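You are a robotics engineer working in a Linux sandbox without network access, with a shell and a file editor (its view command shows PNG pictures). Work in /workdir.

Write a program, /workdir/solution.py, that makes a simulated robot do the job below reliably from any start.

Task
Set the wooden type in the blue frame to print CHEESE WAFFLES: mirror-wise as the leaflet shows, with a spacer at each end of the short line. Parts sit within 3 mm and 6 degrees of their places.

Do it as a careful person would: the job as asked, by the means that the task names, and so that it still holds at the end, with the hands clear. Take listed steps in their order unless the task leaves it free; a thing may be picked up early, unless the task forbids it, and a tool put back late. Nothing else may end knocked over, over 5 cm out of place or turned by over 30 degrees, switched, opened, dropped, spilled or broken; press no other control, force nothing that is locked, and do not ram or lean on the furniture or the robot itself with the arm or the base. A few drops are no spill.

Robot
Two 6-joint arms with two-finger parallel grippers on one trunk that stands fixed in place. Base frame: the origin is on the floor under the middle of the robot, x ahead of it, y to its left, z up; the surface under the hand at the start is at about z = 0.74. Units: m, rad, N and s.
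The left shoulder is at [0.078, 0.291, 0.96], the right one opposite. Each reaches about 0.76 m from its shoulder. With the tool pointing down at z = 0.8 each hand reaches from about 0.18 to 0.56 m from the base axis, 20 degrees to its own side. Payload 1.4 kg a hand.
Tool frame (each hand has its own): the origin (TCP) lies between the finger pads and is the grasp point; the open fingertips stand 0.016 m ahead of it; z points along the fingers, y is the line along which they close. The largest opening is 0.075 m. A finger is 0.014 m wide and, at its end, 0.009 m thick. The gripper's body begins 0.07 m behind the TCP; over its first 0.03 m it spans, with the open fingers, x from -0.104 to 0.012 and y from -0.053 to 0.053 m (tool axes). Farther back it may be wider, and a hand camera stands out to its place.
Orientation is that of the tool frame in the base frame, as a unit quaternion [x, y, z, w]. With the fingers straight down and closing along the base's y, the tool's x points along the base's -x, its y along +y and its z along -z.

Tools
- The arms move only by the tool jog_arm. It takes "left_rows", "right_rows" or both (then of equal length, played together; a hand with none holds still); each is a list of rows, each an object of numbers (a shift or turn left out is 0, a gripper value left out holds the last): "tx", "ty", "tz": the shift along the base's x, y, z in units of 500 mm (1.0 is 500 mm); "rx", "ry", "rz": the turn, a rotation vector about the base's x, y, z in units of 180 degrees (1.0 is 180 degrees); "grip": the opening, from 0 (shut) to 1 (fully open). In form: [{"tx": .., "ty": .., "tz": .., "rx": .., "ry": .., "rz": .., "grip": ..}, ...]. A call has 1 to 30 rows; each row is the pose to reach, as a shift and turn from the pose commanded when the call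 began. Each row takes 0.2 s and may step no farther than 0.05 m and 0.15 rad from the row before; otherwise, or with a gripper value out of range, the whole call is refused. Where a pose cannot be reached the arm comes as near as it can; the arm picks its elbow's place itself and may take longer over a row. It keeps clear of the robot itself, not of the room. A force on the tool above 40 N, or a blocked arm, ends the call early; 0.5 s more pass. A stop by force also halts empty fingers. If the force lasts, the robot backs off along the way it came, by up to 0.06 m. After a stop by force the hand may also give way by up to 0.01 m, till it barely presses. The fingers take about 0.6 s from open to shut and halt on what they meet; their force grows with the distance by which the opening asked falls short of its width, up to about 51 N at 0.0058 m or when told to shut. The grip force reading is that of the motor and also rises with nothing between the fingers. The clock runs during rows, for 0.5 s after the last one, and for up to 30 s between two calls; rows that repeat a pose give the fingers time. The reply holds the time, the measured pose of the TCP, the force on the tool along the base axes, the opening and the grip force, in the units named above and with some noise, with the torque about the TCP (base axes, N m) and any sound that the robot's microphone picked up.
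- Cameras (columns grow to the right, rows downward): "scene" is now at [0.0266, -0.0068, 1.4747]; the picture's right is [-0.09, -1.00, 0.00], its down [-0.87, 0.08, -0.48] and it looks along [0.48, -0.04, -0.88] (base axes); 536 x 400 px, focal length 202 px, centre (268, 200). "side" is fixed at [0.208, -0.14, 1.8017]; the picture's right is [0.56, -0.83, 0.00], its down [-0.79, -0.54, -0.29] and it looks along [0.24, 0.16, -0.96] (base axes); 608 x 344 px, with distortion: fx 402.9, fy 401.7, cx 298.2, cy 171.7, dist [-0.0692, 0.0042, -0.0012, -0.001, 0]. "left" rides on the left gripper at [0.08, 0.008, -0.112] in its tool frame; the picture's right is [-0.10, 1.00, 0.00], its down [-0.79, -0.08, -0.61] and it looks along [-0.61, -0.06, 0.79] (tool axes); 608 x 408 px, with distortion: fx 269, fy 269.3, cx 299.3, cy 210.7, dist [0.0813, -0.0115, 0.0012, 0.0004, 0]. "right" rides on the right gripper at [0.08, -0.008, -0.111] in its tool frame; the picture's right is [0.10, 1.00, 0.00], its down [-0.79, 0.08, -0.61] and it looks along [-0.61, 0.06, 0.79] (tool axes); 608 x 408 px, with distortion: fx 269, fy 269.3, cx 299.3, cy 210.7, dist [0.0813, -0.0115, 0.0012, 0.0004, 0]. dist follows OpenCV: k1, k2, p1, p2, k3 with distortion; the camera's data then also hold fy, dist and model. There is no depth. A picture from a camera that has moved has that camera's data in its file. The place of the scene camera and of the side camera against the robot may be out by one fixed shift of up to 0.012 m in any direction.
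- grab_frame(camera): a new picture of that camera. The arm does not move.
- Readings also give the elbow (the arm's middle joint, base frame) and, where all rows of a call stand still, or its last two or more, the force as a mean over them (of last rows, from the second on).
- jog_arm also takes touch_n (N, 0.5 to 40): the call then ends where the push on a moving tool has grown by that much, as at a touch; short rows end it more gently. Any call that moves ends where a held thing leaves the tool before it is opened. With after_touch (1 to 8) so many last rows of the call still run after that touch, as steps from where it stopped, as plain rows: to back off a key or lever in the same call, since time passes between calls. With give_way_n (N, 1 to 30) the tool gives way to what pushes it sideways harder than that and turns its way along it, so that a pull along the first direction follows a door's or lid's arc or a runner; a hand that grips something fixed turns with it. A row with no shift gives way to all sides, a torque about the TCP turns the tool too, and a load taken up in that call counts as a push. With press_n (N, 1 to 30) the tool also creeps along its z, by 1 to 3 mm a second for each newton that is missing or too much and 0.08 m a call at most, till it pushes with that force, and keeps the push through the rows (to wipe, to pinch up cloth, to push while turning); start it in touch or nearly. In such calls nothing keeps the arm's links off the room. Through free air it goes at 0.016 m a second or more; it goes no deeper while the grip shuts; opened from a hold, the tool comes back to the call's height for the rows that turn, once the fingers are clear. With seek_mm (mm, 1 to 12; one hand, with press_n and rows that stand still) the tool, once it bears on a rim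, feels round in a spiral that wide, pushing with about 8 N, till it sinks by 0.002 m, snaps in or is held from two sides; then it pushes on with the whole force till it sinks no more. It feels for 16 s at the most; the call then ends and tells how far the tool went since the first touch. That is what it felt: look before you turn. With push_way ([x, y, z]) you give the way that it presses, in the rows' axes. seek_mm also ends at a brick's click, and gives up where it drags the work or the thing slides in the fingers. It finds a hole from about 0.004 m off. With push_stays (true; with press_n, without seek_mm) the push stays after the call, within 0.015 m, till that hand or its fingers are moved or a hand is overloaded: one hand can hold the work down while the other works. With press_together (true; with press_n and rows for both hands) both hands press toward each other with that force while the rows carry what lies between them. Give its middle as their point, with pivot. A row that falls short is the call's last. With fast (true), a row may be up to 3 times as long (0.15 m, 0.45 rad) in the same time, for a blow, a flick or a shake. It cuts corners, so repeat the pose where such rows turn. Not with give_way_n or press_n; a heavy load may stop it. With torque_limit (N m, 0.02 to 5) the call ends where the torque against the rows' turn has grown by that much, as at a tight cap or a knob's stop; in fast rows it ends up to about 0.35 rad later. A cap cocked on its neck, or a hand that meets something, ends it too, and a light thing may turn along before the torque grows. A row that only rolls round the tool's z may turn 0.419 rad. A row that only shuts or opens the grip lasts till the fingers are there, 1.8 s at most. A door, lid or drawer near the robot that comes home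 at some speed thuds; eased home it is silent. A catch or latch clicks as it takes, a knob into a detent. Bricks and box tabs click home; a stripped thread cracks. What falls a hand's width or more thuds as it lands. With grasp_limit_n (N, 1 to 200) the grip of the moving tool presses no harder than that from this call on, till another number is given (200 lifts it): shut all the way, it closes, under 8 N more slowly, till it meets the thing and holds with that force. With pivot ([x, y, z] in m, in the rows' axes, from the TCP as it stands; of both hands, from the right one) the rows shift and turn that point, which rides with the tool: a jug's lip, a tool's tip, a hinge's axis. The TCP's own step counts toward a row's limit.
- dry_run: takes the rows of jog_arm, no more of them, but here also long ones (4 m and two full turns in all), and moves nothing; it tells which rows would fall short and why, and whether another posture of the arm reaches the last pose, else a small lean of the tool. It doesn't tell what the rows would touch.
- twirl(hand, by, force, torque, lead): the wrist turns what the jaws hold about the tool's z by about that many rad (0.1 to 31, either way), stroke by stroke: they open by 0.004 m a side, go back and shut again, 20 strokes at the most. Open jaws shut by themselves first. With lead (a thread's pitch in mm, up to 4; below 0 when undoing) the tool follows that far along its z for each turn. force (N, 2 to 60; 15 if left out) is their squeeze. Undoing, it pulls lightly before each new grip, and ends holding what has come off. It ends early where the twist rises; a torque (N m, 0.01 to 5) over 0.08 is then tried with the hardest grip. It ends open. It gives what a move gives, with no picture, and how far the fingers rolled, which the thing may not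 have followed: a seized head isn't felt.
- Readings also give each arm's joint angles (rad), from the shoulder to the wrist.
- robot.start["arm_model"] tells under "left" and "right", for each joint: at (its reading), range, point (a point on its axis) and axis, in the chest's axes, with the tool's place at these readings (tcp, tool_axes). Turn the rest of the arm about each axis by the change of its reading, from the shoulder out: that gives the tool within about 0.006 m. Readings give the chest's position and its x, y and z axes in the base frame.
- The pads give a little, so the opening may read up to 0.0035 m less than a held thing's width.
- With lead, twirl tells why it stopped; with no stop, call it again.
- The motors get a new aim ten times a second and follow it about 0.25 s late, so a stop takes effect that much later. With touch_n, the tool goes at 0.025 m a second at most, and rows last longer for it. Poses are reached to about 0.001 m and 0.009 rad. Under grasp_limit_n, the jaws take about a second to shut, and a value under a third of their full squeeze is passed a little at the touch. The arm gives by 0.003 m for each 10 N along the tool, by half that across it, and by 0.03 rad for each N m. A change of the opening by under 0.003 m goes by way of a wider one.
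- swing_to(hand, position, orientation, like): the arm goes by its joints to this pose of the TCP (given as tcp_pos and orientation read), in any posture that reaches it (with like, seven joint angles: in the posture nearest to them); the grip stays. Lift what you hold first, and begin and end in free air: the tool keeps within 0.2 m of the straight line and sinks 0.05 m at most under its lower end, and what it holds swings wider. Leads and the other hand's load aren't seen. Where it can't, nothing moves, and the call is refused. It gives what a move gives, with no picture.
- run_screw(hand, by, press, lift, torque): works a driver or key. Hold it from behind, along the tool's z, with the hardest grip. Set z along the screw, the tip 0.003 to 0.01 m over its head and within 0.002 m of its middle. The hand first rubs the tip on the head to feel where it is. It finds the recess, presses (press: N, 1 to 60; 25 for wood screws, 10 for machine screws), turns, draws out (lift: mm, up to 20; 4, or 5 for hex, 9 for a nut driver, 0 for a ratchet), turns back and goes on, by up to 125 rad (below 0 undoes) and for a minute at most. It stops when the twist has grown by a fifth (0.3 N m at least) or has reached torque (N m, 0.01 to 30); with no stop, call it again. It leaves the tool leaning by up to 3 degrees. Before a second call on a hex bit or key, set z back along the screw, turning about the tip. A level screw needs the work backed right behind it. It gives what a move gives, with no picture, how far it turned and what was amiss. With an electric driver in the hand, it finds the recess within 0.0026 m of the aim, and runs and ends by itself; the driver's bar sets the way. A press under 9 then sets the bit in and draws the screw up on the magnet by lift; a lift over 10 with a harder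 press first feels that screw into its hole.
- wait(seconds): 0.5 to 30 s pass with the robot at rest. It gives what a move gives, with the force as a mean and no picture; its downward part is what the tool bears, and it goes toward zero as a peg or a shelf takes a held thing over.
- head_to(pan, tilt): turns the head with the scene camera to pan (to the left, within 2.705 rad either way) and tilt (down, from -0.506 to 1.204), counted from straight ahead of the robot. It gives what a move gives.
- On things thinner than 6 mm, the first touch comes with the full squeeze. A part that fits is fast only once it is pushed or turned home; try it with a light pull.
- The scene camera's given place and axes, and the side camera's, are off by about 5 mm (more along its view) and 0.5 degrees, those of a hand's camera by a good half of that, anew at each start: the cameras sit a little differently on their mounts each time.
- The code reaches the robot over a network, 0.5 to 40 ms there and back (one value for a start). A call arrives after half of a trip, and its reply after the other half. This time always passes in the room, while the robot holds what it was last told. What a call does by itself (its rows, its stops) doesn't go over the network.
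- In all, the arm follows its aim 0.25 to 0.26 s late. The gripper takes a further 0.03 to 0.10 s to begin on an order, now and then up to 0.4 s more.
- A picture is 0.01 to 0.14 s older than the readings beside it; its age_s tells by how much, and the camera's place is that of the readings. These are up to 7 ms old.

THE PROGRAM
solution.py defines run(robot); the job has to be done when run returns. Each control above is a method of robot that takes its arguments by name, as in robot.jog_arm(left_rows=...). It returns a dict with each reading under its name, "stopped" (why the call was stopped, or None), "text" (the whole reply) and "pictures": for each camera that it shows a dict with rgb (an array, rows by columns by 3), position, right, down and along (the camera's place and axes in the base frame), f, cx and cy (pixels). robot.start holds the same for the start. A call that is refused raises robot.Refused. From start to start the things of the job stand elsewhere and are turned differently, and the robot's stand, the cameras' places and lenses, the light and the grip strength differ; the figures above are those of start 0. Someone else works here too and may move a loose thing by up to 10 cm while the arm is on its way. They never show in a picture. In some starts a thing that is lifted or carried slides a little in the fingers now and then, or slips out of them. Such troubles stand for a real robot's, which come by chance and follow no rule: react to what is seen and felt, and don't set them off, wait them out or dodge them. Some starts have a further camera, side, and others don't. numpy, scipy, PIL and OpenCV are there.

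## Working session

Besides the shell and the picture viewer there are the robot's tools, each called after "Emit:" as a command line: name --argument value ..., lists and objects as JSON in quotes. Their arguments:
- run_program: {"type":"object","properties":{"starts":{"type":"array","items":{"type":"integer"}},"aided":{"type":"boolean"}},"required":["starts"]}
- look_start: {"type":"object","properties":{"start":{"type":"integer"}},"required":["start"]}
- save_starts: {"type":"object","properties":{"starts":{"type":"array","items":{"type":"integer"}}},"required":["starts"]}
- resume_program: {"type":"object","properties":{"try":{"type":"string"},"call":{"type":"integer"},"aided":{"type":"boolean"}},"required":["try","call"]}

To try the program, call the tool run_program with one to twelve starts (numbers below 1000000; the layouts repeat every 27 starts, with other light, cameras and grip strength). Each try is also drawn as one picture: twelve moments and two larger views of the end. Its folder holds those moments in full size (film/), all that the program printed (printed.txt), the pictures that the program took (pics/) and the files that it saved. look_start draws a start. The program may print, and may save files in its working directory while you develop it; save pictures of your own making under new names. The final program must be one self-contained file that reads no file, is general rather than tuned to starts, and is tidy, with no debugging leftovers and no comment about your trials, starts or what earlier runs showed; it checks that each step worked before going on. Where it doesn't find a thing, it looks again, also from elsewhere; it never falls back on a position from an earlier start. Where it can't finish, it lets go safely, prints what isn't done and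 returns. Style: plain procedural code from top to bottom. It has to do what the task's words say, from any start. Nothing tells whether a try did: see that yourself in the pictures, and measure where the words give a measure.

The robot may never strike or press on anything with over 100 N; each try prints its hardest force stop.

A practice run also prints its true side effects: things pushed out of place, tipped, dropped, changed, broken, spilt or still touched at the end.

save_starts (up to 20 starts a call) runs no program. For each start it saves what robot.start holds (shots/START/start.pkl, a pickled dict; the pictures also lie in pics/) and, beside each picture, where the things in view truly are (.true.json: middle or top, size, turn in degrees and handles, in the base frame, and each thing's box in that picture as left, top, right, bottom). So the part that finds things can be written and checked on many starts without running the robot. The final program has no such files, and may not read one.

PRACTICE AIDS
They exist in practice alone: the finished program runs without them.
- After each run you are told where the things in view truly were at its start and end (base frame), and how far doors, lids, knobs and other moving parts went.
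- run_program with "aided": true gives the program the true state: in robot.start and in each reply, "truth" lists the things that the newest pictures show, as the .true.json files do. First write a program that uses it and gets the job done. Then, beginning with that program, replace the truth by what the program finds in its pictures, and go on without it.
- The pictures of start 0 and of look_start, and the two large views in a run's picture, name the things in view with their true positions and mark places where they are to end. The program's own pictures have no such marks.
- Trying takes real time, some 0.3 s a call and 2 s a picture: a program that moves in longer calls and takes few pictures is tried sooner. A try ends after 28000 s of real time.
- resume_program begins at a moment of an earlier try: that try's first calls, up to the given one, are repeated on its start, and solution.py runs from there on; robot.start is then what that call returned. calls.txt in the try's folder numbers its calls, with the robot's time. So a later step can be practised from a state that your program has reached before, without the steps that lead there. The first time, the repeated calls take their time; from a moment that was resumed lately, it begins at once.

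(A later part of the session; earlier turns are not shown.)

```bash
cd /workdir; cat src/50_frame.py src/60_parts.py
```

```text
# ---------------------------------------------------------------- the frame, the room and the calibration

def rectangle(half, y, way):
    corners = [(-1, -1), (1, -1), (1, 1), (-1, 1), (-1, -1)][::way]
    return np.array([(sx * half[0], y + sy * half[1], 0) for sx, sy in corners])


OUTER_EDGES = edge_points(rectangle(FRAME_HALF, 0, -1), 0.002, 0.006)
SLOT_EDGES = np.vstack([edge_points(rectangle(SLOT_HALF, y, 1), 0.002, 0.003) for _, y in LINES])


def match_frame(pic, guess, reach, spread):
    """The level pose near a guess at which the frame's shape covers the most blue."""
    cell, half = 0.003, 0.12
    blue = (np.clip((-warmth(pic["rgb"]) - 0.05) / 0.1, 0, 1) * pic["free"]).astype(np.float32)
    span, own = np.arange(-reach - half, reach + half, cell), np.arange(-half, half + 1e-6, cell)
    view = sample(blue, project(pic, plane(guess[0, 3] + span, guess[1, 3] + span, RIM)))
    best = (-np.inf, guess)
    for yaw in heading(guess) + np.arange(-spread, spread + 1e-6, 0.04):
        x, y, _ = np.moveaxis(np.abs(apply(turn(2, -yaw), plane(own, own, 0))), -1, 0)
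        slots = (x < SLOT_HALF[0]) & (np.abs(y - LINES[0][1]) < SLOT_HALF[1])
        top = (x < FRAME_HALF[0]) & (y < FRAME_HALF[1]) & ~slots
        template = 2.0 * top - ((x < FRAME_HALF[0] + 0.012) & (y < FRAME_HALF[1] + 0.012))
        scores = cv2.matchTemplate(view, template.astype(np.float32), cv2.TM_CCORR) / top.sum()
        row, column = np.unravel_index(scores.argmax(), scores.shape)
        if scores.max() > best[0]:
            best = scores.max(), level(guess[0, 3] + span[column] + half, guess[1, 3] + span[row] + half, RIM, yaw)
    return best


def fit_frame(pic, guess, spread, reaches, least=100):
    """Fits the edges of the frame's top, but for those beyond which its equally blue sides show."""
    eye = (inv(guess) @ pic["pose"])[:3, 3]
    sharp = np.cross(OUTER_EDGES[:, 3:], eye - OUTER_EDGES[:, :3])[:, 2] < 0.005
    blue = np.maximum(pic["rgb"][..., 2] - pic["rgb"][..., 0], -10)
    fit = fit_edges(pic, blue, inv(pic["pose"]) @ guess, np.r_[OUTER_EDGES[sharp], SLOT_EDGES], spread, reaches)
    return fit if fit and fit["share"] > 0.65 and fit["count"] > least else None


def match_leaflet(pic, frame):
    """The line along which bare table gives way to white paper: the foot of the leaflet."""
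    xs, ys, best = np.arange(0.05, 0.42, 0.003), np.arange(-0.5, 0.5, 0.005), (-np.inf, None)
    for yaw in np.arange(-0.35, 0.351, 0.015):
        axes = level(frame[0, 3], frame[1, 3], TABLE, yaw)
        view = sample(pic["rgb"], project(pic, apply(axes, plane(xs, ys, 0))))
        bright = view.mean(2) + 1
        bare = cv2.erode(np.float32((np.abs(bright - 112) < 45) & (np.abs(warmth(view)) < 0.12)), np.ones((1, 5)))
        rise = np.clip((bright[:, 6:] / bright[:, 2:-4] - 1.03) / 0.15, 0, 1) * bare[:, :-6]
        scores = cv2.blur(rise, (1, int(2 * LEAFLET_HALF / 0.005)), borderType=cv2.BORDER_CONSTANT)
        scores = blur(scores, 1)
        row, column = np.unravel_index(scores.argmax(), scores.shape)
        if scores.max() > best[0]:
            best = scores.max(), axes @ shift(xs[column + 4], ys[row], 0)
    return best


def see_room(robot, job, pan):
    """Finds the frame, the leaflet, the trays and the table's end with the head's camera."""
    robot.head_to(pan=pan, tilt=0.95)
    raw = robot.grab_frame(camera="scene")["pictures"]["scene"]
    pose = shift(*raw["position"])
    pose[:3, :3] = Rotation.from_matrix(np.array([raw["right"], raw["down"], raw["along"]]).T).as_matrix()
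    pic = make_picture(raw, pose)
    balance(pic, np.arange(0.35, 0.7, 0.005), np.arange(-0.45, 0.45, 0.005))
    score, frame = match_frame(pic, level(0.42, 0, RIM, -np.pi / 2), 0.3, np.pi / 2)
    if score < 0.35:
        return False
    xs, ys = frame[0, 3] + np.arange(-0.2, 0.5, 0.005), frame[1, 3] + np.arange(-0.75, 0.68, 0.005)
    view = sample(pic["rgb"], project(pic, plane(xs, ys, TABLE)))

    score, job["leaflet"] = match_leaflet(pic, frame)
    note("leaflet", score)
    if score < 0.25:
        return False
    logs = np.log(blur(view, 1) + 10)
    steps = np.linalg.norm(np.median(logs[2:, 50:] - logs[:-2, 50:], axis=1), axis=1)
    job["wall"] = ys[1:-1][steps[ys[1:-1] < frame[1, 3] - 0.44].argmax()]
    smooth = cv2.medianBlur(np.clip(view, 0, 255).astype(np.uint8), 13).astype(np.float32)
    job["ground"], job["trays"] = plane(xs, ys, TABLE), warmth(smooth) > 0.08
    beyond = ys[(ys > frame[1, 3] + 0.46) & job["trays"][:, 20:70].any(1)]
    job["frame"], job["left"] = frame, beyond.min(initial=frame[1, 3] + 0.58) - 0.04
    note("left", job["left"] - frame[1, 3])
    return True


def viewpoint(arm, point, height, yaw, pitch, roll=0.0):
    """The tool pose whose camera, at this height over a point, sees it clear of the fingers."""
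    camera = pointing_down(yaw, pitch, roll) @ arm["mount"]
    ray = camera[:3, :3] @ (0, -0.36, 1)
    camera[:3, 3] = point + ray * height / ray[2]
    return camera @ inv(arm["mount"])


def bearing(arm, point):
    return np.arctan2(point[1] - 0.3 * arm["side"], point[0] - 0.06)


def vantages(robot, job, arm, aims, points, margin):
    """Free tool poses over the aims, and for each of them which of the points its camera sees well."""
    stances = list(itertools.product((0.3, 0.24), (-1.75, -1.3, -0.6, 0, 0.6, 1.3, 1.75), (0.3, 0.05, -0.2), (-0.35, 0, 0.35)))
    poses = np.array([viewpoint(arm, aim, height, bearing(arm, aim) + yaw, pitch, roll)
                      for aim in aims for height, yaw, pitch, roll in stances])
    poses = poses[allowed(job, arm, poses, margin, 0.08) & (poses[:, 2, 3] > RIM + 0.04 + margin)]
    if not len(poses):
        return poses, np.zeros((0, len(points)), bool)
    pic = hand_picture(arm, robot.start["pictures"][arm["name"]], FULL_GAP)
    free = cv2.erode(pic["free"], np.ones((25, 25), np.uint8), borderValue=0)
    cameras = poses @ arm["mount"]
    rays = points - cameras[:, None, :3, 3]
    length = np.linalg.norm(rays, axis=-1)
    clear = sample(free, pixels(pic, rays @ cameras[:, :3, :3])) > 0.99
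    return poses, clear & (length < 0.4) & (-rays[..., 2] > 0.68 * length)


def frame_views(robot, job, arm):
    """Pictures of the frame from postures that differ from one another in every joint."""
    aims = job["frame"][:3, 3] + plane((-0.12, -0.06, 0), arm["side"] * np.array((0, 0.06, 0.12)), 0).reshape(-1, 3)
    poses, seen = vantages(robot, job, arm, aims, apply(job["frame"], SLOT_EDGES[::8, :3]), 0.035)
    share = seen.mean(1)
    postures = inverse(arm["side"], poses[share >= min(0.9, share.max(initial=0) - 0.15)])
    chosen, views, pics = list(postures[:1]), [], []
    while len(chosen) < min(8, len(postures)):
        unlike = np.linalg.norm((postures[:, None] - chosen) * (2, 2, 1.5, 1.5, 1.5, 0.7), axis=2).min(1)
        chosen.append(postures[unlike.argmax()])
    for posture in sorted(chosen, key=lambda q: q[5]):
        if travel(robot, job, arm, posture, FULL_GAP):
            pics.append(look(robot, job, arm))
            guess = match_frame(pics[-1], job["frame"], 0.12, 0.3)[1]
            fit = fit_frame(pics[-1], guess, [0.03] * 3 + [0.1] * 3, (14, 9, 6, 4, 3, 3))
            if fit:
                views.append(dict(arm=arm, motors=arm["motors"], play=arm["play"], frame=fit["pose"]))
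    return views, pics


def fit_fingers(arm, pics):
    """Corrects the camera's place on the hand from where the open fingers show."""
    finger = edge_points(FINGER[1:7], 0.0025, 0.002) + (0, FULL_GAP / 2, 0, 0, 0, 0)
    edges = np.r_[finger, finger * (1, -1, 1, -1, 1, -1)]
    dark = -np.mean([np.minimum(pic["rgb"].mean(2), 110) for pic in pics], 0)
    whole = dict(pics[0], free=np.ones_like(dark))
    fit = fit_edges(whole, dark, inv(arm["mount"]), edges, [0.004] * 3 + [0.001] * 3, (12, 12, 8, 5, 3, 3))
    if fit and fit["share"] > 0.6:
        arm["mount"] = inv(fit["pose"])


def fit_arms(job, views):
    """Finds each arm's joint offsets and sag, and the frame's pose, from the views of the frame."""
    def corrected(arm, x):
        x = x[:15] if arm["side"] > 0 else x[15:30]
        tips = shift(0, 0, TIP)
        return dict(arm, offset=x[:6], sag=SAG + x[6:12],
                    mount=tips @ twist(np.r_[0, 0, 0, x[12:]]) @ inv(tips) @ arm["mount"])

    def misses(x):
        frame = job["frame"] @ twist(np.r_[x[30:33], 0, 0, x[33]])
        rows = []
        for view in views:
            arm = dict(corrected(view["arm"], x), motors=view["motors"], play=view["play"])
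            rows.append(untwist(inv(frame) @ tool_pose(arm) @ arm["mount"] @ view["frame"]))
        return np.array(rows) / (0.001, 0.001, 0.001, 0.004, 0.004, 0.003)

    spread = np.r_[np.tile([0.04] * 6 + [0.008] * 6 + [0.005] * 3, 2), 0.03, 0.03, 0.001, 0.1]
    x = least_squares(lambda x: np.r_[misses(x).ravel(), x / spread], np.zeros(34), x_scale=spread,
                      loss="soft_l1", f_scale=2).x
    worst = np.abs(misses(x)).max(1)
    job["frame"] = job["frame"] @ twist(np.r_[x[30:32], 0, 0, 0, x[33]])
    for arm in job["arms"]:
        arm.update(corrected(arm, x))
    return worst


def calibrate(robot, job):
    views = []
    for arm in job["arms"]:
        own, pics = frame_views(robot, job, arm)
        if len(own) < 4:
            return False
        fit_fingers(arm, pics)
        views += own
    first = job["frame"]
    worst = fit_arms(job, views)
    error = np.r_[job["frame"][:2, 3] - first[:2, 3], 0]
    if np.linalg.norm(error) < 0.03:
        job.update(leaflet=shift(*error) @ job["leaflet"], ground=job["ground"] + error, wall=job["wall"] + error[1])
    note("calibrated", len(views), worst.round(1), job["frame"][:3, 3], [(a["offset"] * 1e3).round(1) for a in job["arms"]])
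    return True


# ---------------------------------------------------------------- the type

def arc(x, y, wide, tall, first, last, pieces):
    return [(x + wide * np.cos(a), y + tall * np.sin(a)) for a in np.radians(np.linspace(first, last, pieces + 1))]


# The middle lines of the letters' strokes (mm), as they print. O, P and U are spare type.
GLYPHS = {
    "A": [[(-7.1, -9.2), (-0.8, 9.2)], [(0.8, 9.2), (7.1, -9.2)], [(-4, -4.6), (4, -4.6)]],
    "C": [arc(0.7, 0, 6.7, 9.4, 45, 315, 12)],
    "E": [[(5.5, 9.4), (-5.5, 9.4), (-5.5, -9.4), (5.5, -9.4)], [(-5.5, 0), (3.1, 0)]],
    "F": [[(5.5, 9.4), (-5.5, 9.4), (-5.5, -9.4)], [(-5.5, 0), (3.1, 0)]],
    "H": [[(-5.8, 9.4), (-5.8, -9.4)], [(5.8, 9.4), (5.8, -9.4)], [(-5.8, 0), (5.8, 0)]],
    "L": [[(-5.5, 9.4), (-5.5, -9.4), (5.5, -9.4)]],
    "O": [arc(0, 0, 6.7, 9.4, 0, 360, 16)],
    "P": [[(-5.5, -9.4), (-5.5, 9.4)] + arc(0.6, 4.2, 5.2, 5.2, 90, -90, 7) + [(-5.5, -1)]],
    "S": [arc(0, 4.8, 5.3, 4.6, 35, 255, 7) + arc(0, -4.8, 5.3, 4.6, 75, -145, 7)],
    "U": [[(-6, 9.4)] + arc(0, -3, 6, 6.4, 180, 360, 7) + [(6, 9.4)]],
    "W": [[(-7.8, 9.2), (-4.3, -9.2)], [(-3.9, -9.2), (0, 7), (3.9, -9.2)], [(4.3, -9.2), (7.8, 9.2)]],
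}
EITHER_WAY = "HS_"
FACES = [(1, 3, 7, 5), (0, 2, 6, 4), (2, 3, 7, 6), (0, 1, 5, 4), (4, 5, 7, 6), (0, 1, 3, 2)]
NORMALS = np.array([(1, 0, 0), (-1, 0, 0), (0, 1, 0), (0, -1, 0), (0, 0, 1), (0, 0, -1)])
FINE = 4


def make_shape(size, lines):
    """A part's corners, and its mirrored letter as a set of prisms."""
    corners = np.array([(x, y, z) for z in (0, 1) for y in (-0.5, 0.5) for x in (-0.5, 0.5)]) * size
    prisms, stretch = [], 1.17
    for line in lines:
        points = np.array(line) * (-1e-3, 1e-3 / stretch)
            along = (b - a) / np.linalg.norm(b - a) * 0.00165
            across, cap = along[::-1] * (-1, 1), along * (1 if np.linalg.norm(b - a) > 0.005 else 0.3)
            quad = np.array([a - cap + across, b + cap + across, b + cap - across, a - cap - across]) * (1, stretch)
            prisms.append([(x, y, z) for z in (size[2], size[2] + RELIEF) for x, y in quad])
    return dict(size=size, height=size[2] + RELIEF * len(lines[:1]), corners=corners,
                letter=np.array(prisms).reshape(-1, 8, 3))


SHAPES = {"_": make_shape(SPACER, []), **{kind: make_shape(BLOCK, lines) for kind, lines in GLYPHS.items()}}


def blot(polygons, yaw):
    """Polygons, turned by yaw, drawn on a 37 x 37 grid of millimetres."""
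    image = np.zeros((37 * FINE, 37 * FINE), np.float32)
    for polygon in polygons:
        at = (apply(turn(2, yaw), polygon)[:, :2] * 1000 + 18.5) * FINE - 0.5
        cv2.fillConvexPoly(image, np.round(at * 16).astype(np.int32), 1, shift=4)
    return cv2.resize(image, (37, 37), interpolation=cv2.INTER_AREA)


YAWS = np.radians(np.arange(0, 360, 6))


def box_masks(x, y, wide, tall):
    """A rectangle (mm) at every yaw, as weights that take the mean over it."""
    corners = [((x + sx * wide / 2) / 1000, (y + sy * tall / 2) / 1000, 0) for sx, sy in ((1, 1), (-1, 1), (-1, -1), (1, -1))]
    masks = np.array([blot([corners], yaw).ravel() for yaw in YAWS])
    return masks / masks.sum(1, keepdims=True)


FACE = box_masks(0, 0, 19.5, 25)
INK = np.array([[blur(blot(SHAPES[kind]["letter"][:, 4:], yaw), 0.7).ravel() for yaw in YAWS] for kind in GLYPHS])
INK_MEAN = (INK * FACE).sum(-1, keepdims=True)
INK_FILTERS = (INK_MEAN - INK) * FACE / np.sqrt(((INK - INK_MEAN)**2 * FACE).sum(-1, keepdims=True))
SPACER_TOP = box_masks(0, 0, 7.5, 24)[:30]
SPACER_STEPS = np.array(
    [box_masks(3.3 * s, 0, 2, 22) - box_masks(7.7 * s, 0, 2, 22) for s in (1, -1)]
    + [box_masks(0, 11.6 * s, 7, 2) - box_masks(0, 16.4 * s, 7, 2) for s in (1, -1)]
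    + [box_masks(7.7 * s, 0, 2, 22) - box_masks(12 * s, 0, 2, 22) for s in (1, -1)])[:, :30]


def woody(rgb):
    return (warmth(rgb) > 0.1) & (rgb[..., 1] > 0.68 * rgb[..., 0]) & (rgb[..., 0] > 55)


def patches_at(image, likely):
    """The 37 x 37 patches around every other likely pixel, in batches."""
    chequer = np.indices(likely.shape).sum(0) % 2 == 0
    rows, columns = np.nonzero((likely & chequer)[18:-18, 18:-18])
    windows = np.lib.stride_tricks.sliding_window_view(np.ascontiguousarray(image), (37, 37))
    for first in range(0, len(rows), 2000):
        r, c = rows[first:first + 2000], columns[first:first + 2000]
        yield r + 18, c + 18, windows[r, c].reshape(len(r), -1)


def letter_hits(view, usable, least=0.81):
    hits = []
    for rows, columns, patches in patches_at(view[..., 0], usable & (cv2.blur(np.float32(woody(view)), (19, 19)) > 0.2)):
        deviation = np.sqrt(np.maximum(patches**2 @ FACE.T - (patches @ FACE.T)**2, 0) + 60)
        scores = (patches @ INK_FILTERS.reshape(-1, 37 * 37).T).reshape(len(rows), -1, len(YAWS)) / deviation[:, None]
        for i in np.flatnonzero(scores.max((1, 2)) > least):
            kind, yaw = np.unravel_index(scores[i].argmax(), scores[i].shape)
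            colours = view[rows[i] - 18:rows[i] + 19, columns[i] - 18:columns[i] + 19].reshape(-1, 3)
            ink, wood = (np.average(colours, 0, FACE[yaw] * part) for part in (INK[kind, yaw] > 0.7, INK[kind, yaw] < 0.1))
            if woody(wood) and warmth(wood) > 0.17 and ink[0] < 0.75 * wood[0]:
                hits.append((scores[i].max(), list(GLYPHS)[kind], columns[i], rows[i], YAWS[yaw]))
    return hits


def spacer_hits(view, usable):
    """A spacer's top is an even, grey or white rectangle, brighter than what borders it on all four sides."""
    bright, hits = np.log(view[..., 0] + 0.3 * view[..., 2] + 20), []
    ridge = cv2.morphologyEx(blur(bright, 1.5), cv2.MORPH_TOPHAT, np.ones((19, 19), np.uint8))
    plain = (np.abs(warmth(blur(view, 2))) < 0.11) & (view[..., 0] > 95)
    for rows, columns, patches in patches_at(bright, usable & plain & (cv2.erode(ridge, np.ones((5, 5))) > 0.04)):
        steps = (patches @ SPACER_STEPS.reshape(-1, 37 * 37).T).reshape(len(rows), 6, -1)
        steps = np.minimum(steps[:, :4].min(1), 1.5 * (steps[:, :2] - steps[:, 4:]).min(1))
        uneven = np.sqrt(np.maximum(patches**2 @ SPACER_TOP.T - (patches @ SPACER_TOP.T)**2, 0))
        scores = steps / (np.abs(steps) + uneven + 0.015)
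        hits += [(scores[i].max(), "_", columns[i], rows[i], YAWS[scores[i].argmax()])
                 for i in np.flatnonzero(scores.max(1) > 0.62)]
    return hits


def read_parts(job, pic, centre, half):
    """The loose, upright parts that a picture shows around a centre."""
    xs, ys = (np.arange(c - h, c + h, 0.001) for c, h in zip(centre, half))
    points = plane(xs, ys, RIM + 0.002)
    where, eye = project(pic, points), pic["pose"][:3, 3]
    view = sample(pic["rgb"], where)
    usable = (cv2.blur(sample(pic["free"], where), (25, 25)) > 0.96) & on_table(job, points)
    usable &= np.hypot(*np.meshgrid(xs - eye[0], ys - eye[1])) < max(1.25 * (eye[2] - RIM), 0.17)
    usable &= ~within(job["frame"], points, np.add(FRAME_HALF, 0.003))
    against_table = on_table(job, eye + (points - eye) * (eye[2] - TABLE) / (eye[2] - RIM))
    hits, parts = sorted(spacer_hits(view, usable & against_table)) + sorted(letter_hits(view, usable)), []
    for score, kind, column, row, yaw in hits[::-1]:
        top = points[row, column]
        if all(np.linalg.norm(top - part["top"]) > 0.021 for part in parts):
            parts.append(dict(kind=kind, score=score, top=top, yaw=yaw))
    for part in parts:
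        floor = floor_under(pic, part["top"])
        ray = part.pop("top") - eye
        top = eye + ray * (floor + SHAPES[part["kind"]]["height"] - eye[2]) / ray[2]
        part["pose"] = level(top[0], top[1], floor, part.pop("yaw"))
    return parts


def floor_under(pic, point):
    """The height of a tray's floor where brown surrounds a point, else that of the table."""
    ring = point * (1, 1, 0) + [[(x, y, TABLE) for x, y in arc(0, 0, r, r, 0, 360, 40)] for r in (0.022, 0.028)]
    where = project(pic, ring)
    colours = sample(pic["rgb"], where)[sample(pic["free"], where) > 0.99]
    brown = (warmth(colours) > 0.06) & (colours[:, 1] < 0.8 * colours[:, 0])
    grey = (np.abs(warmth(colours)) < 0.06) & (colours[:, 1] > 60)
    return TRAY if brown.sum() > grey.sum() else TABLE


def draw(pic, shape, pose, box):
    """Numbers the part's faces, its letter's flanks and its letter's top, FINE times finer than the picture."""
    left, top, width, height = box
    labels = np.zeros((height * FINE, width * FINE), np.uint8)
    corners, prisms = (np.round(((pixels(pic, apply(pose, shape[key])) - (left, top) + 0.5) * FINE - 0.5) * 16)
                       .astype(np.int32) for key in ("corners", "letter"))
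    eye = inv(pose)[:3, 3]
    for index, face in enumerate(FACES):
        if (eye - shape["corners"][face[0]]) @ NORMALS[index] > 0:
            cv2.fillConvexPoly(labels, corners[list(face)], index + 1, shift=4)
    if eye[2] > shape["size"][2]:
        for prism in prisms:
            cv2.fillConvexPoly(labels, cv2.convexHull(prism), 7, shift=4)
        for prism in prisms:
            cv2.fillConvexPoly(labels, prism[4:], 8, shift=4)
    return labels


def shrink(image, sigma):
    return blur(cv2.resize(image, None, fx=1 / FINE, fy=1 / FINE, interpolation=cv2.INTER_AREA), sigma)


def compare(pic, shape, pose, soft):
    """Colours a drawing of the part from the picture, and tells what the drawing leaves unexplained."""
    at, pad = pixels(pic, apply(pose, shape["corners"])), int(8 + 3 * soft)
    low = np.maximum(np.floor(at.min(0)).astype(int) - pad, 0)
    high = np.minimum(np.ceil(at.max(0)).astype(int) + pad, pic["free"].shape[::-1])
    if (high - low).min() < 2 * pad or (high - low).max() > 260:
        return None
    box, cut = (*low, *(high - low)), np.s_[low[1]:high[1], low[0]:high[0]]
    image, sigma = blur(pic["rgb"][cut], max(soft, 0.1)), np.hypot(soft, 0.6)
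    labels = draw(pic, shape, pose, box)
    shown = 1 + np.flatnonzero(np.bincount(labels.ravel())[1:] > 20)
    if not len(shown):
        return None
    cover = np.stack([shrink(np.float32(labels == label), sigma) for label in shown], -1)
    inside = cover.sum(-1)
    if (inside * pic["free"][cut]).sum() < 0.4 * inside.sum():
        return None
    outside = np.float32(blur(inside, 1 + soft / 2) < 0.03) + np.float32(1e-6)
    ground = blur(image * outside[..., None], 2.5 + soft) / blur(outside, 2.5 + soft)[..., None]
    weight = ((blur(inside, 1) > 0.03) * pic["free"][cut]).ravel()
    flat = cover.reshape(inside.size, -1)
    slopes = [(flat * (ramp[:, None] - ramp @ flat / flat.sum(0)))[:, shown < 7]
              for ramp in np.indices(inside.shape).reshape(2, -1) / 30]
    basis, target = np.hstack([flat] + slopes), (image - ground * (1 - inside)[..., None]).reshape(-1, 3)
    damping = np.diag(np.r_[np.full(len(shown), 0.01), np.full(basis.shape[1] - len(shown), 0.5)])
    colours = np.linalg.solve((basis.T * weight) @ basis + damping, (basis.T * weight) @ target)
    palette = np.zeros((256, 1, 4), np.float32)
    palette[shown, 0] = np.c_[colours[:len(shown)], np.ones(len(shown))]

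    def paint(other):
        painted = shrink(cv2.LUT(cv2.merge([draw(pic, shape, other, box)] * 4), palette), sigma)
        return (painted[..., :3] + ground * (1 - painted[..., 3:])).reshape(-1, 3)

    return dict(miss=target - basis @ colours, weight=weight, paint=paint, palette=palette[:9, 0, :3],
                bare=(image - ground).reshape(-1, 3))


def fit_part(pic, kind, guess, spread, softs=(2, 1.2, 0.6, 0, 0)):
    """Moves a part from a guessed pose till its drawing matches the picture. The spread says how far
    it may be off, along and about its own axes."""
    shape, x, spread = SHAPES[kind], np.zeros(6), np.array(spread)
    top = shift(0, 0, shape["size"][2])
    start = inv(pic["pose"]) @ guess @ top
    nudges = np.diag(np.repeat((0.002, 0.1), 3) * start[2, 3])
    for soft in softs:
        match = compare(pic, shape, start @ twist(x) @ inv(top), soft)
        if match is None:
            return None
        slopes = np.stack([(match["paint"](start @ twist(x + nudge) @ inv(top))
                            - match["paint"](start @ twist(x - nudge) @ inv(top))) / (2 * nudge.sum())
                           for nudge in nudges], -1)
        error, weight = (match["miss"]**2).sum(1), match["weight"]
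        noise = 6 * max(np.median(error[weight > 0]), 12)
        weighted = (slopes * (weight / (noise + error) / (1 + soft**2))[:, None, None]).reshape(-1, 6)
        information = weighted.T @ slopes.reshape(-1, 6) + np.diag(spread**-2.0)
        x = x + np.linalg.solve(information, weighted.T @ match["miss"].ravel() - x / spread**2)
    explained = 1 - error @ weight / ((match["bare"]**2).sum(1) @ weight + 1)
    return dict(pose=pic["pose"] @ start @ twist(x) @ inv(top), explained=explained, palette=match["palette"])


def outline_match(pic, shape, expected, reach, spread):
    """The pose near an expected one at which the visible edges of a plain box show best, and how well."""
    corners, eye = shape["corners"], (inv(expected) @ pic["pose"])[:3, 3]
    towards = [(eye - corners[face[0]]) @ normal / np.linalg.norm(eye) for face, normal in zip(FACES, NORMALS)]
    pairs = sorted({tuple(sorted(pair)) for face, share in zip(FACES, towards) if share > 0.25
                    for pair in zip(face, face[1:] + face[:1])})
    points = np.array([np.linspace(corners[a], corners[b], 10)[1:-1] for a, b in pairs])
    bright = blur(np.log(pic["rgb"].mean(2) + 20), 0.7)
    slopes = np.dstack(np.gradient(bright)[::-1]) * pic["free"][..., None]
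    span, best = np.arange(-reach, reach + 1e-6, 0.0005), (0, expected)
    shifts = plane(span, span, 0).reshape(-1, 3)
    for yaw in np.arange(-spread, spread + 1e-6, 0.04):
        at = project(pic, apply(expected, shifts[:, None, None] + apply(turn(2, yaw), points)))
        along = at[len(at) // 2, :, -1] - at[len(at) // 2, :, 0]
        length = np.linalg.norm(along, axis=1)
        across = along[:, ::-1] * (1, -1) / length[:, None]
        steps = np.abs((sample(slopes, at.reshape(len(at), -1, 2)).reshape(at.shape).mean(2) * across).sum(-1))
        scores = np.exp(np.log(steps / (steps + 0.02) + 0.05) @ length**0.5 / (length**0.5).sum())
        if scores.max() > best[0]:
            best = scores.max(), expected @ level(*shifts[scores.argmax()], yaw)
    return best


def pinpoint(pic, kind, expected):
    """Measures a part that should stand within a centimetre of a pose; None if it does not show there."""
    if kind == "_":
        score, pose = outline_match(pic, SHAPES[kind], shift(0, 0, -0.002) @ expected, 0.012, 0.2)
        note("  pinpoint", round(score, 2), (step(pose, expected)[[0, 1, 2, 5]] * 1e3).round())
        keep("fit", pic=pic, kind=kind, guess=expected, fit=dict(pose=pose), stage="hover")
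        return pose if score > 0.45 else None
    span, hits = np.arange(-32, 33) / 1000, []
    for z in (-0.006, 0, 0.005):
        view = sample(pic["rgb"], project(pic, apply(expected, plane(span, span, SHAPES[kind]["height"] + z))))
        hits += [hit + (z,) for hit in letter_hits(view, np.ones(view.shape[:2], bool), 0.72)]
    if not hits or max(hits)[1] != kind:
        return None
    _, _, column, row, yaw, z = max(hits)
    yaw = max(yaw + np.array(ways_round(kind)), key=np.cos)
    fit = fit_part(pic, kind, expected @ level(span[column], span[row], z, yaw), (0.004, 0.004, 0.003, 0.005, 0.005, 0.1))
    note("  pinpoint", fit and round(fit["explained"], 2), fit and (step(fit["pose"], expected)[[0, 1, 2, 5]] * 1e3).round())
    keep("fit", pic=pic, kind=kind, guess=expected, fit=fit, stage="hover")
    if fit is None or fit["explained"] < 0.6:
        return None
    bevel = 0.007 * (pic["pose"] - fit["pose"])[:3, 3]
    return level(*fit["pose"][:3, 3] + bevel, heading(fit["pose"]))


def hide(pic, kind, pose):
    """A copy of the picture with a part masked out."""
    cover = np.zeros(pic["free"].shape, np.uint8)
    corners = project(pic, apply(pose, SHAPES[kind]["corners"] * (1, 1, 1.07)))
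    cv2.fillConvexPoly(cover, cv2.convexHull(corners.astype(np.int32)), 1)
    return dict(pic, free=pic["free"] * (1 - cv2.dilate(cover, np.ones((5, 5), np.uint8))))
```

```bash
cd /workdir; cat src/70_survey.py src/75_plan.py
```

```text
# ---------------------------------------------------------------- finding the parts

def on_table(job, points):
    """Whether points lie where loose parts can be: on the table, outside the leaflet."""
    behind, along, _ = np.moveaxis(apply(inv(job["leaflet"]), points), -1, 0)
    x, y = points[..., 0] - job["frame"][0, 3], points[..., 1]
    return (((behind < -0.008) | (np.abs(along) > LEAFLET_HALF + 0.3 * behind))
            & (x > -0.19) & (x < 0.36) & (y > job["wall"] + 0.02) & (y < job["left"] + 0.02))


def covering_views(robot, job, arm, cells, times):
    """A few tool poses from which the camera sees each of the cells so many times, nearly from above."""
    aims = job["dice"].permutation(cells)[:30]
    poses, seen = vantages(robot, job, arm, aims, cells, 0.025)
    eyes = (poses @ arm["mount"])[:, :3, 3]
    need, chosen = np.full(len(cells), float(times)), []
    while len(poses) and len(chosen) < 10:
        gains = seen @ need**2
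        best = gains.argmax()
        if gains[best] <= 0.015 * len(cells) * times:
            break
        chosen.append(poses[best])
        need = np.maximum(need - seen[best], 0)
        seen[np.linalg.norm(eyes - eyes[best], axis=1) < 0.05] = False
    return sorted(chosen, key=lambda pose: inverse(arm["side"], pose)[5])


def merge(parts, new):
    """Enters a sighting in a list of parts, in place of a poorer sighting of the same thing."""
    same = [part for part in parts if apart(part["pose"], new["pose"]) < (0.032 if part["kind"] == new["kind"] else 0.019)]
    if all(part["score"] + (part["kind"] != "_") < new["score"] + (new["kind"] != "_") for part in same):
        parts[:] = [part for part in parts if not any(part is other for other in same)] + [new]


def search(robot, job, centre, half, times):
    """Maps the parts within a rectangle anew, with the cameras of both hands."""
    def inside(points):
        return (np.abs(points[..., :2] - centre) < half).all(-1)

    cells = plane(job["frame"][0, 3] + np.arange(-0.16, 0.36, 0.02), np.arange(-0.8, 0.7, 0.02), RIM).reshape(-1, 3)
    cells, found = cells[on_table(job, cells) & inside(cells)], []
    for arm in sorted(job["arms"], key=lambda arm: arm["parked"]):
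        own = cells[cells[:, 1] * arm["side"] >= 0]
        for pose in covering_views(robot, job, arm, own, times) if len(own) else ():
            if go(robot, job, arm, pose, FULL_GAP):
                for part in read_parts(job, look(robot, job, arm), centre, np.add(half, 0.04)):
                    merge(found, part)
    for part in job["parts"]:
        if not inside(part["pose"][:3, 3]):
            merge(found, dict(part, score=0.5))
    job["parts"] = found
    note("map", " ".join(f"{p['kind']}{p['score']:.2f}" for p in found if p["score"] != 0.5))
    keep("map", job=job)


def survey(robot, job, beyond=0.0):
    search(robot, job, job["frame"][:2, 3] + (0.07, 0), np.add((0.22, 0.48), beyond), 2)


def notice(job, pic, centre):
    """Brings the map up to date around a place, and returns the parts that were seen there."""
    seen = read_parts(job, pic, centre, (0.1, 0.1))
    for part in seen:
        merge(job["parts"], dict(part, score=part["score"] + 0.3))
    return seen


# ---------------------------------------------------------------- planning

GRIP_HEIGHT, CARRY, SPARE_GAP, SQUEEZE = 0.013, RIM + 0.035, 0.013, 40
LEAN, ASIDE = 0.28, 0.012


def make_places():
    """Each part's place in the frame, in the order of setting, packed against the right end of its slot."""
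    places = []
    for text, y in LINES:
        edge = SLOT_HALF[0]
        for index, kind in enumerate(text):
            width = SHAPES[kind]["size"][0]
            places.append(dict(kind=kind, pose=shift(edge - width / 2, y, -SLOT_DEPTH), first=index == 0,
                               last=index == len(text) - 1, filled=False))
            edge -= width
    return places


def make_grip(kind, quarter, pitch, skew=0.0, beside=False):
    """A way to hold a part: the tool's pose in the part's axes, the width held, and how awkward it is.
    With a neighbour beside its place, the fingers are drawn away from the part's right face."""
    width, depth, _ = SHAPES[kind]["size"]
    held, other = (width, depth) if quarter % 2 else (depth, width)
    tool = pointing_down(quarter * np.pi / 2 + skew, pitch)
    pad = apply(tool, np.concatenate([np.linspace(FINGER[i], FINGER[j], 40) * (1, 0, 1) for i, j in ((2, 1), (3, 5))]))
    rise = GRIP_HEIGHT - pad[:, 2].min()
    pad = pad[pad[:, 2] + rise < BLOCK[2] + 0.001]
    middle = (pad.min(0) + pad.max(0)) / 2 - tool[:3, 0] * 0.03 * max(-pitch - 0.7, 0)
    shy = max(pad[:, 0].max() - middle[0] + 0.0018 - width / 2, 0) * beside
    return dict(tool=shift(-middle[0] - shy, -middle[1], rise) @ tool, width=held, skew=skew,
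                cost=abs(pitch) * (0.7 if pitch < 0 else 1) + 2 * abs(skew) + 60 * shy + 0.1 * (quarter % 2),
                opening=held * np.cos(skew) + other * abs(np.sin(skew)) + SPARE_GAP,
                hover=0.05 + 0.035 * max(-pitch - 0.3, 0))


def strain(job, arm, poses):
    """What it costs to bring the tool to poses: infinite out of reach, and rising near limits and obstacles."""
    room, cost = joint_room(arm, inverse(arm["side"], poses)), np.full(poses.shape[:-2], np.inf)
    reached = room > 0.03
    if reached.any():
        gap = clearance(job, arm, poses[reached])
        cost[reached] = (3 * np.maximum(0.25 - room[reached], 0)
                         + np.interp(gap, (-0.012, 0, 0.012), (4, 0.7, 0), left=np.inf))
    return cost


def crowding(job, poses, opening, own):
    """What it costs to lower the open fingers near other parts or the frame."""
    outline = [(x, side * (opening / 2 + y), z) for side in (-1, 1) for y in (0, 0.009)
               for x, z in ((0.007, TIP), (0, TIP), (-0.007, TIP), (-0.016, 0.003))]
    points = np.array(outline) @ np.swapaxes(poses[..., :3, :3], -1, -2) + poses[..., None, :3, 3]
    boxes = [(job["frame"], FRAME_HALF)] + [(part["pose"], np.array(SHAPES[part["kind"]]["size"][:2]) / 2)
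                                            for part in job["parts"] if part is not own]
    gap = np.min([(np.abs(apply(inv(pose), points)[..., :2]) - half).max(-1) for pose, half in boxes], (0, -1))
    return 250 * np.maximum(0.004 - gap, 0)


def grip_cost(job, arm, grip, poses, own):
    """What it costs to pick up or put down a part that stands at these poses."""
    tools = poses @ grip["tool"]
    cost = np.maximum(strain(job, arm, tools), strain(job, arm, shift(0, 0, grip["hover"]) @ tools))
    if np.isfinite(cost).any():
        cost[np.isfinite(cost)] += crowding(job, tools[np.isfinite(cost)], grip["opening"], own)
    return cost


def leaning(frame, place, wall, x, y, z, lean):
    """A part's pose over its place, leaning toward one wall of the slot. Its lowest edge lies x from
    its place along the slot, y beyond that wall and z above the rim."""
    return (frame @ place["pose"] @ shift(x, wall * (SLOT_HALF[1] + y), SLOT_DEPTH + z)
            @ turn(0, -wall * lean) @ shift(0, -wall * BLOCK[1] / 2, 0))


def entry_cost(job, arm, place, tool):
    """What it costs to set a part that is held in this way, and the wall toward which it had better lean."""
    costs = [(strain(job, arm, np.array([leaning(job["frame"], place, wall, 0, 0, z, lean) @ tool for z, lean in
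                                         ((0.02, LEAN), (-0.004, LEAN), (-0.007, 0), (0.04, 0))])).max(), wall)
             for wall in (1, -1)]
    return min(costs)


def setting_grips(job, place):
    """The arms and grips with which a part can be set in a place, each with its cost."""
    ways = []
    for arm, quarter, pitch in itertools.product(job["arms"], (0, 2), (-0.42, -0.28, -0.14, 0, 0.15, 0.3)):
        grip = make_grip(place["kind"], quarter, pitch, beside=not place["first"])
        ways.append((grip["cost"] + 1.5 * entry_cost(job, arm, place, grip["tool"])[0], arm, grip))
    return [way for way in ways if np.isfinite(way[0])]


def ways_round(kind):
    return (0, np.pi) if kind in EITHER_WAY else (0,)


def free_spots(job, own):
    """Level places on the table or in a tray, well away from rims and from everything that stands there."""
    ground, trays = job["ground"], job["trays"].astype(np.uint8)
    margin = 0.005 * sum(cv2.distanceTransform(mask, cv2.DIST_L2, 3) for mask in (trays, 1 - trays)) - 0.012
    margin = np.minimum(margin, (np.abs(apply(inv(job["frame"]), ground)[..., :2]) - FRAME_HALF).max(-1) - 0.005)
    margin = np.minimum(margin, -apply(inv(job["leaflet"]), ground)[..., 0] - 0.02)
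    for part in job["parts"]:
        if part is not own:
            margin = np.minimum(margin, np.linalg.norm(ground[..., :2] - part["pose"][:2, 3], axis=-1) - 0.024)
    near = ground[..., :2] - job["frame"][:2, 3]
    good = (margin > 0.022) & (near[..., 0] > -0.075) & (near[..., 0] < 0.15) & (np.abs(near[..., 1]) < 0.36)
    good &= (np.indices(good.shape) % 3 == 0).all(0)
    spots = ground[good] + np.outer(trays[good], (0, 0, TRAY - TABLE))
    return spots, 40 * np.maximum(0.036 - margin[good], 0)


def stopovers(job, place, own):
    """Poses on free spots, each with the cost of taking a part from there to its place."""
    spots, tightness = free_spots(job, own)
    poses = np.array([level(*spot, yaw) for spot in spots for yaw in np.radians(np.arange(0, 360, 15))]).reshape(-1, 4, 4)
    onward = np.full(len(poses), np.inf)
    for (cost, arm, grip), yaw in itertools.product(sorted(setting_grips(job, place), key=lambda way: way[0])[:5],
                                                    ways_round(place["kind"])):
        onward = np.minimum(onward, cost + grip_cost(job, arm, grip, poses @ turn(2, yaw), own))
    return poses, onward + np.repeat(tightness, 24)


def best_stopover(job, arm, grip, own, origin, poses, onward):
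    """The best pose in which to put down a part that is held in this way, and its cost."""
    cost = grip_cost(job, arm, grip, poses, own) + np.minimum(onward, 20) + np.linalg.norm(poses[:, :3, 3] - origin, axis=1)
    return (cost.min(), poses[cost.argmin()]) if len(cost) else (np.inf, None)


def choose(job, place):
    """The cheapest way to get a fitting part to a place: at once, or by a stopover and a new grip."""
    parts = [part for part in job["parts"] if part["kind"] == place["kind"]]
    doubts = [4 * max(0.85 - part["score"], 0) * (part["score"] != 0.5) + 0.7 * part.get("failures", 0) for part in parts]
    plans = []
    for (cost, arm, grip), (part, doubt) in itertools.product(setting_grips(job, place), zip(parts, doubts)):
        for yaw in ways_round(place["kind"]):
            pose = part["pose"] @ turn(2, yaw)
            plans.append(dict(cost=cost + doubt + grip_cost(job, arm, grip, pose[None], part)[0],
                              arm=arm, grip=grip, part=part, pose=pose, direct=True))
    if min([plan["cost"] for plan in plans], default=np.inf) > 1:
        grips = [make_grip(place["kind"], *stance) for stance in itertools.product(
            range(4), (0.3, 0, -0.2, -0.4, -0.55, -0.68, -0.78, -0.86, -0.93), np.arange(-4, 5) * 0.175)]
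        for part, doubt in zip(parts, doubts):
            poses, onward = stopovers(job, place, part)
            for arm in job["arms"]:
                costs = [grip["cost"] + grip_cost(job, arm, grip, part["pose"][None], part)[0] for grip in grips]
                for index in [i for i in np.argsort(costs)[:4] if np.isfinite(costs[i])]:
                    rest = best_stopover(job, arm, grips[index], part, part["pose"][:3, 3], poses, onward)[0]
                    plans.append(dict(cost=0.8 + doubt + costs[index] + rest, arm=arm, grip=grips[index], part=part,
                                      pose=part["pose"], direct=False))
    return min([plan for plan in plans if np.isfinite(plan["cost"])], key=lambda plan: plan["cost"], default=None)
```

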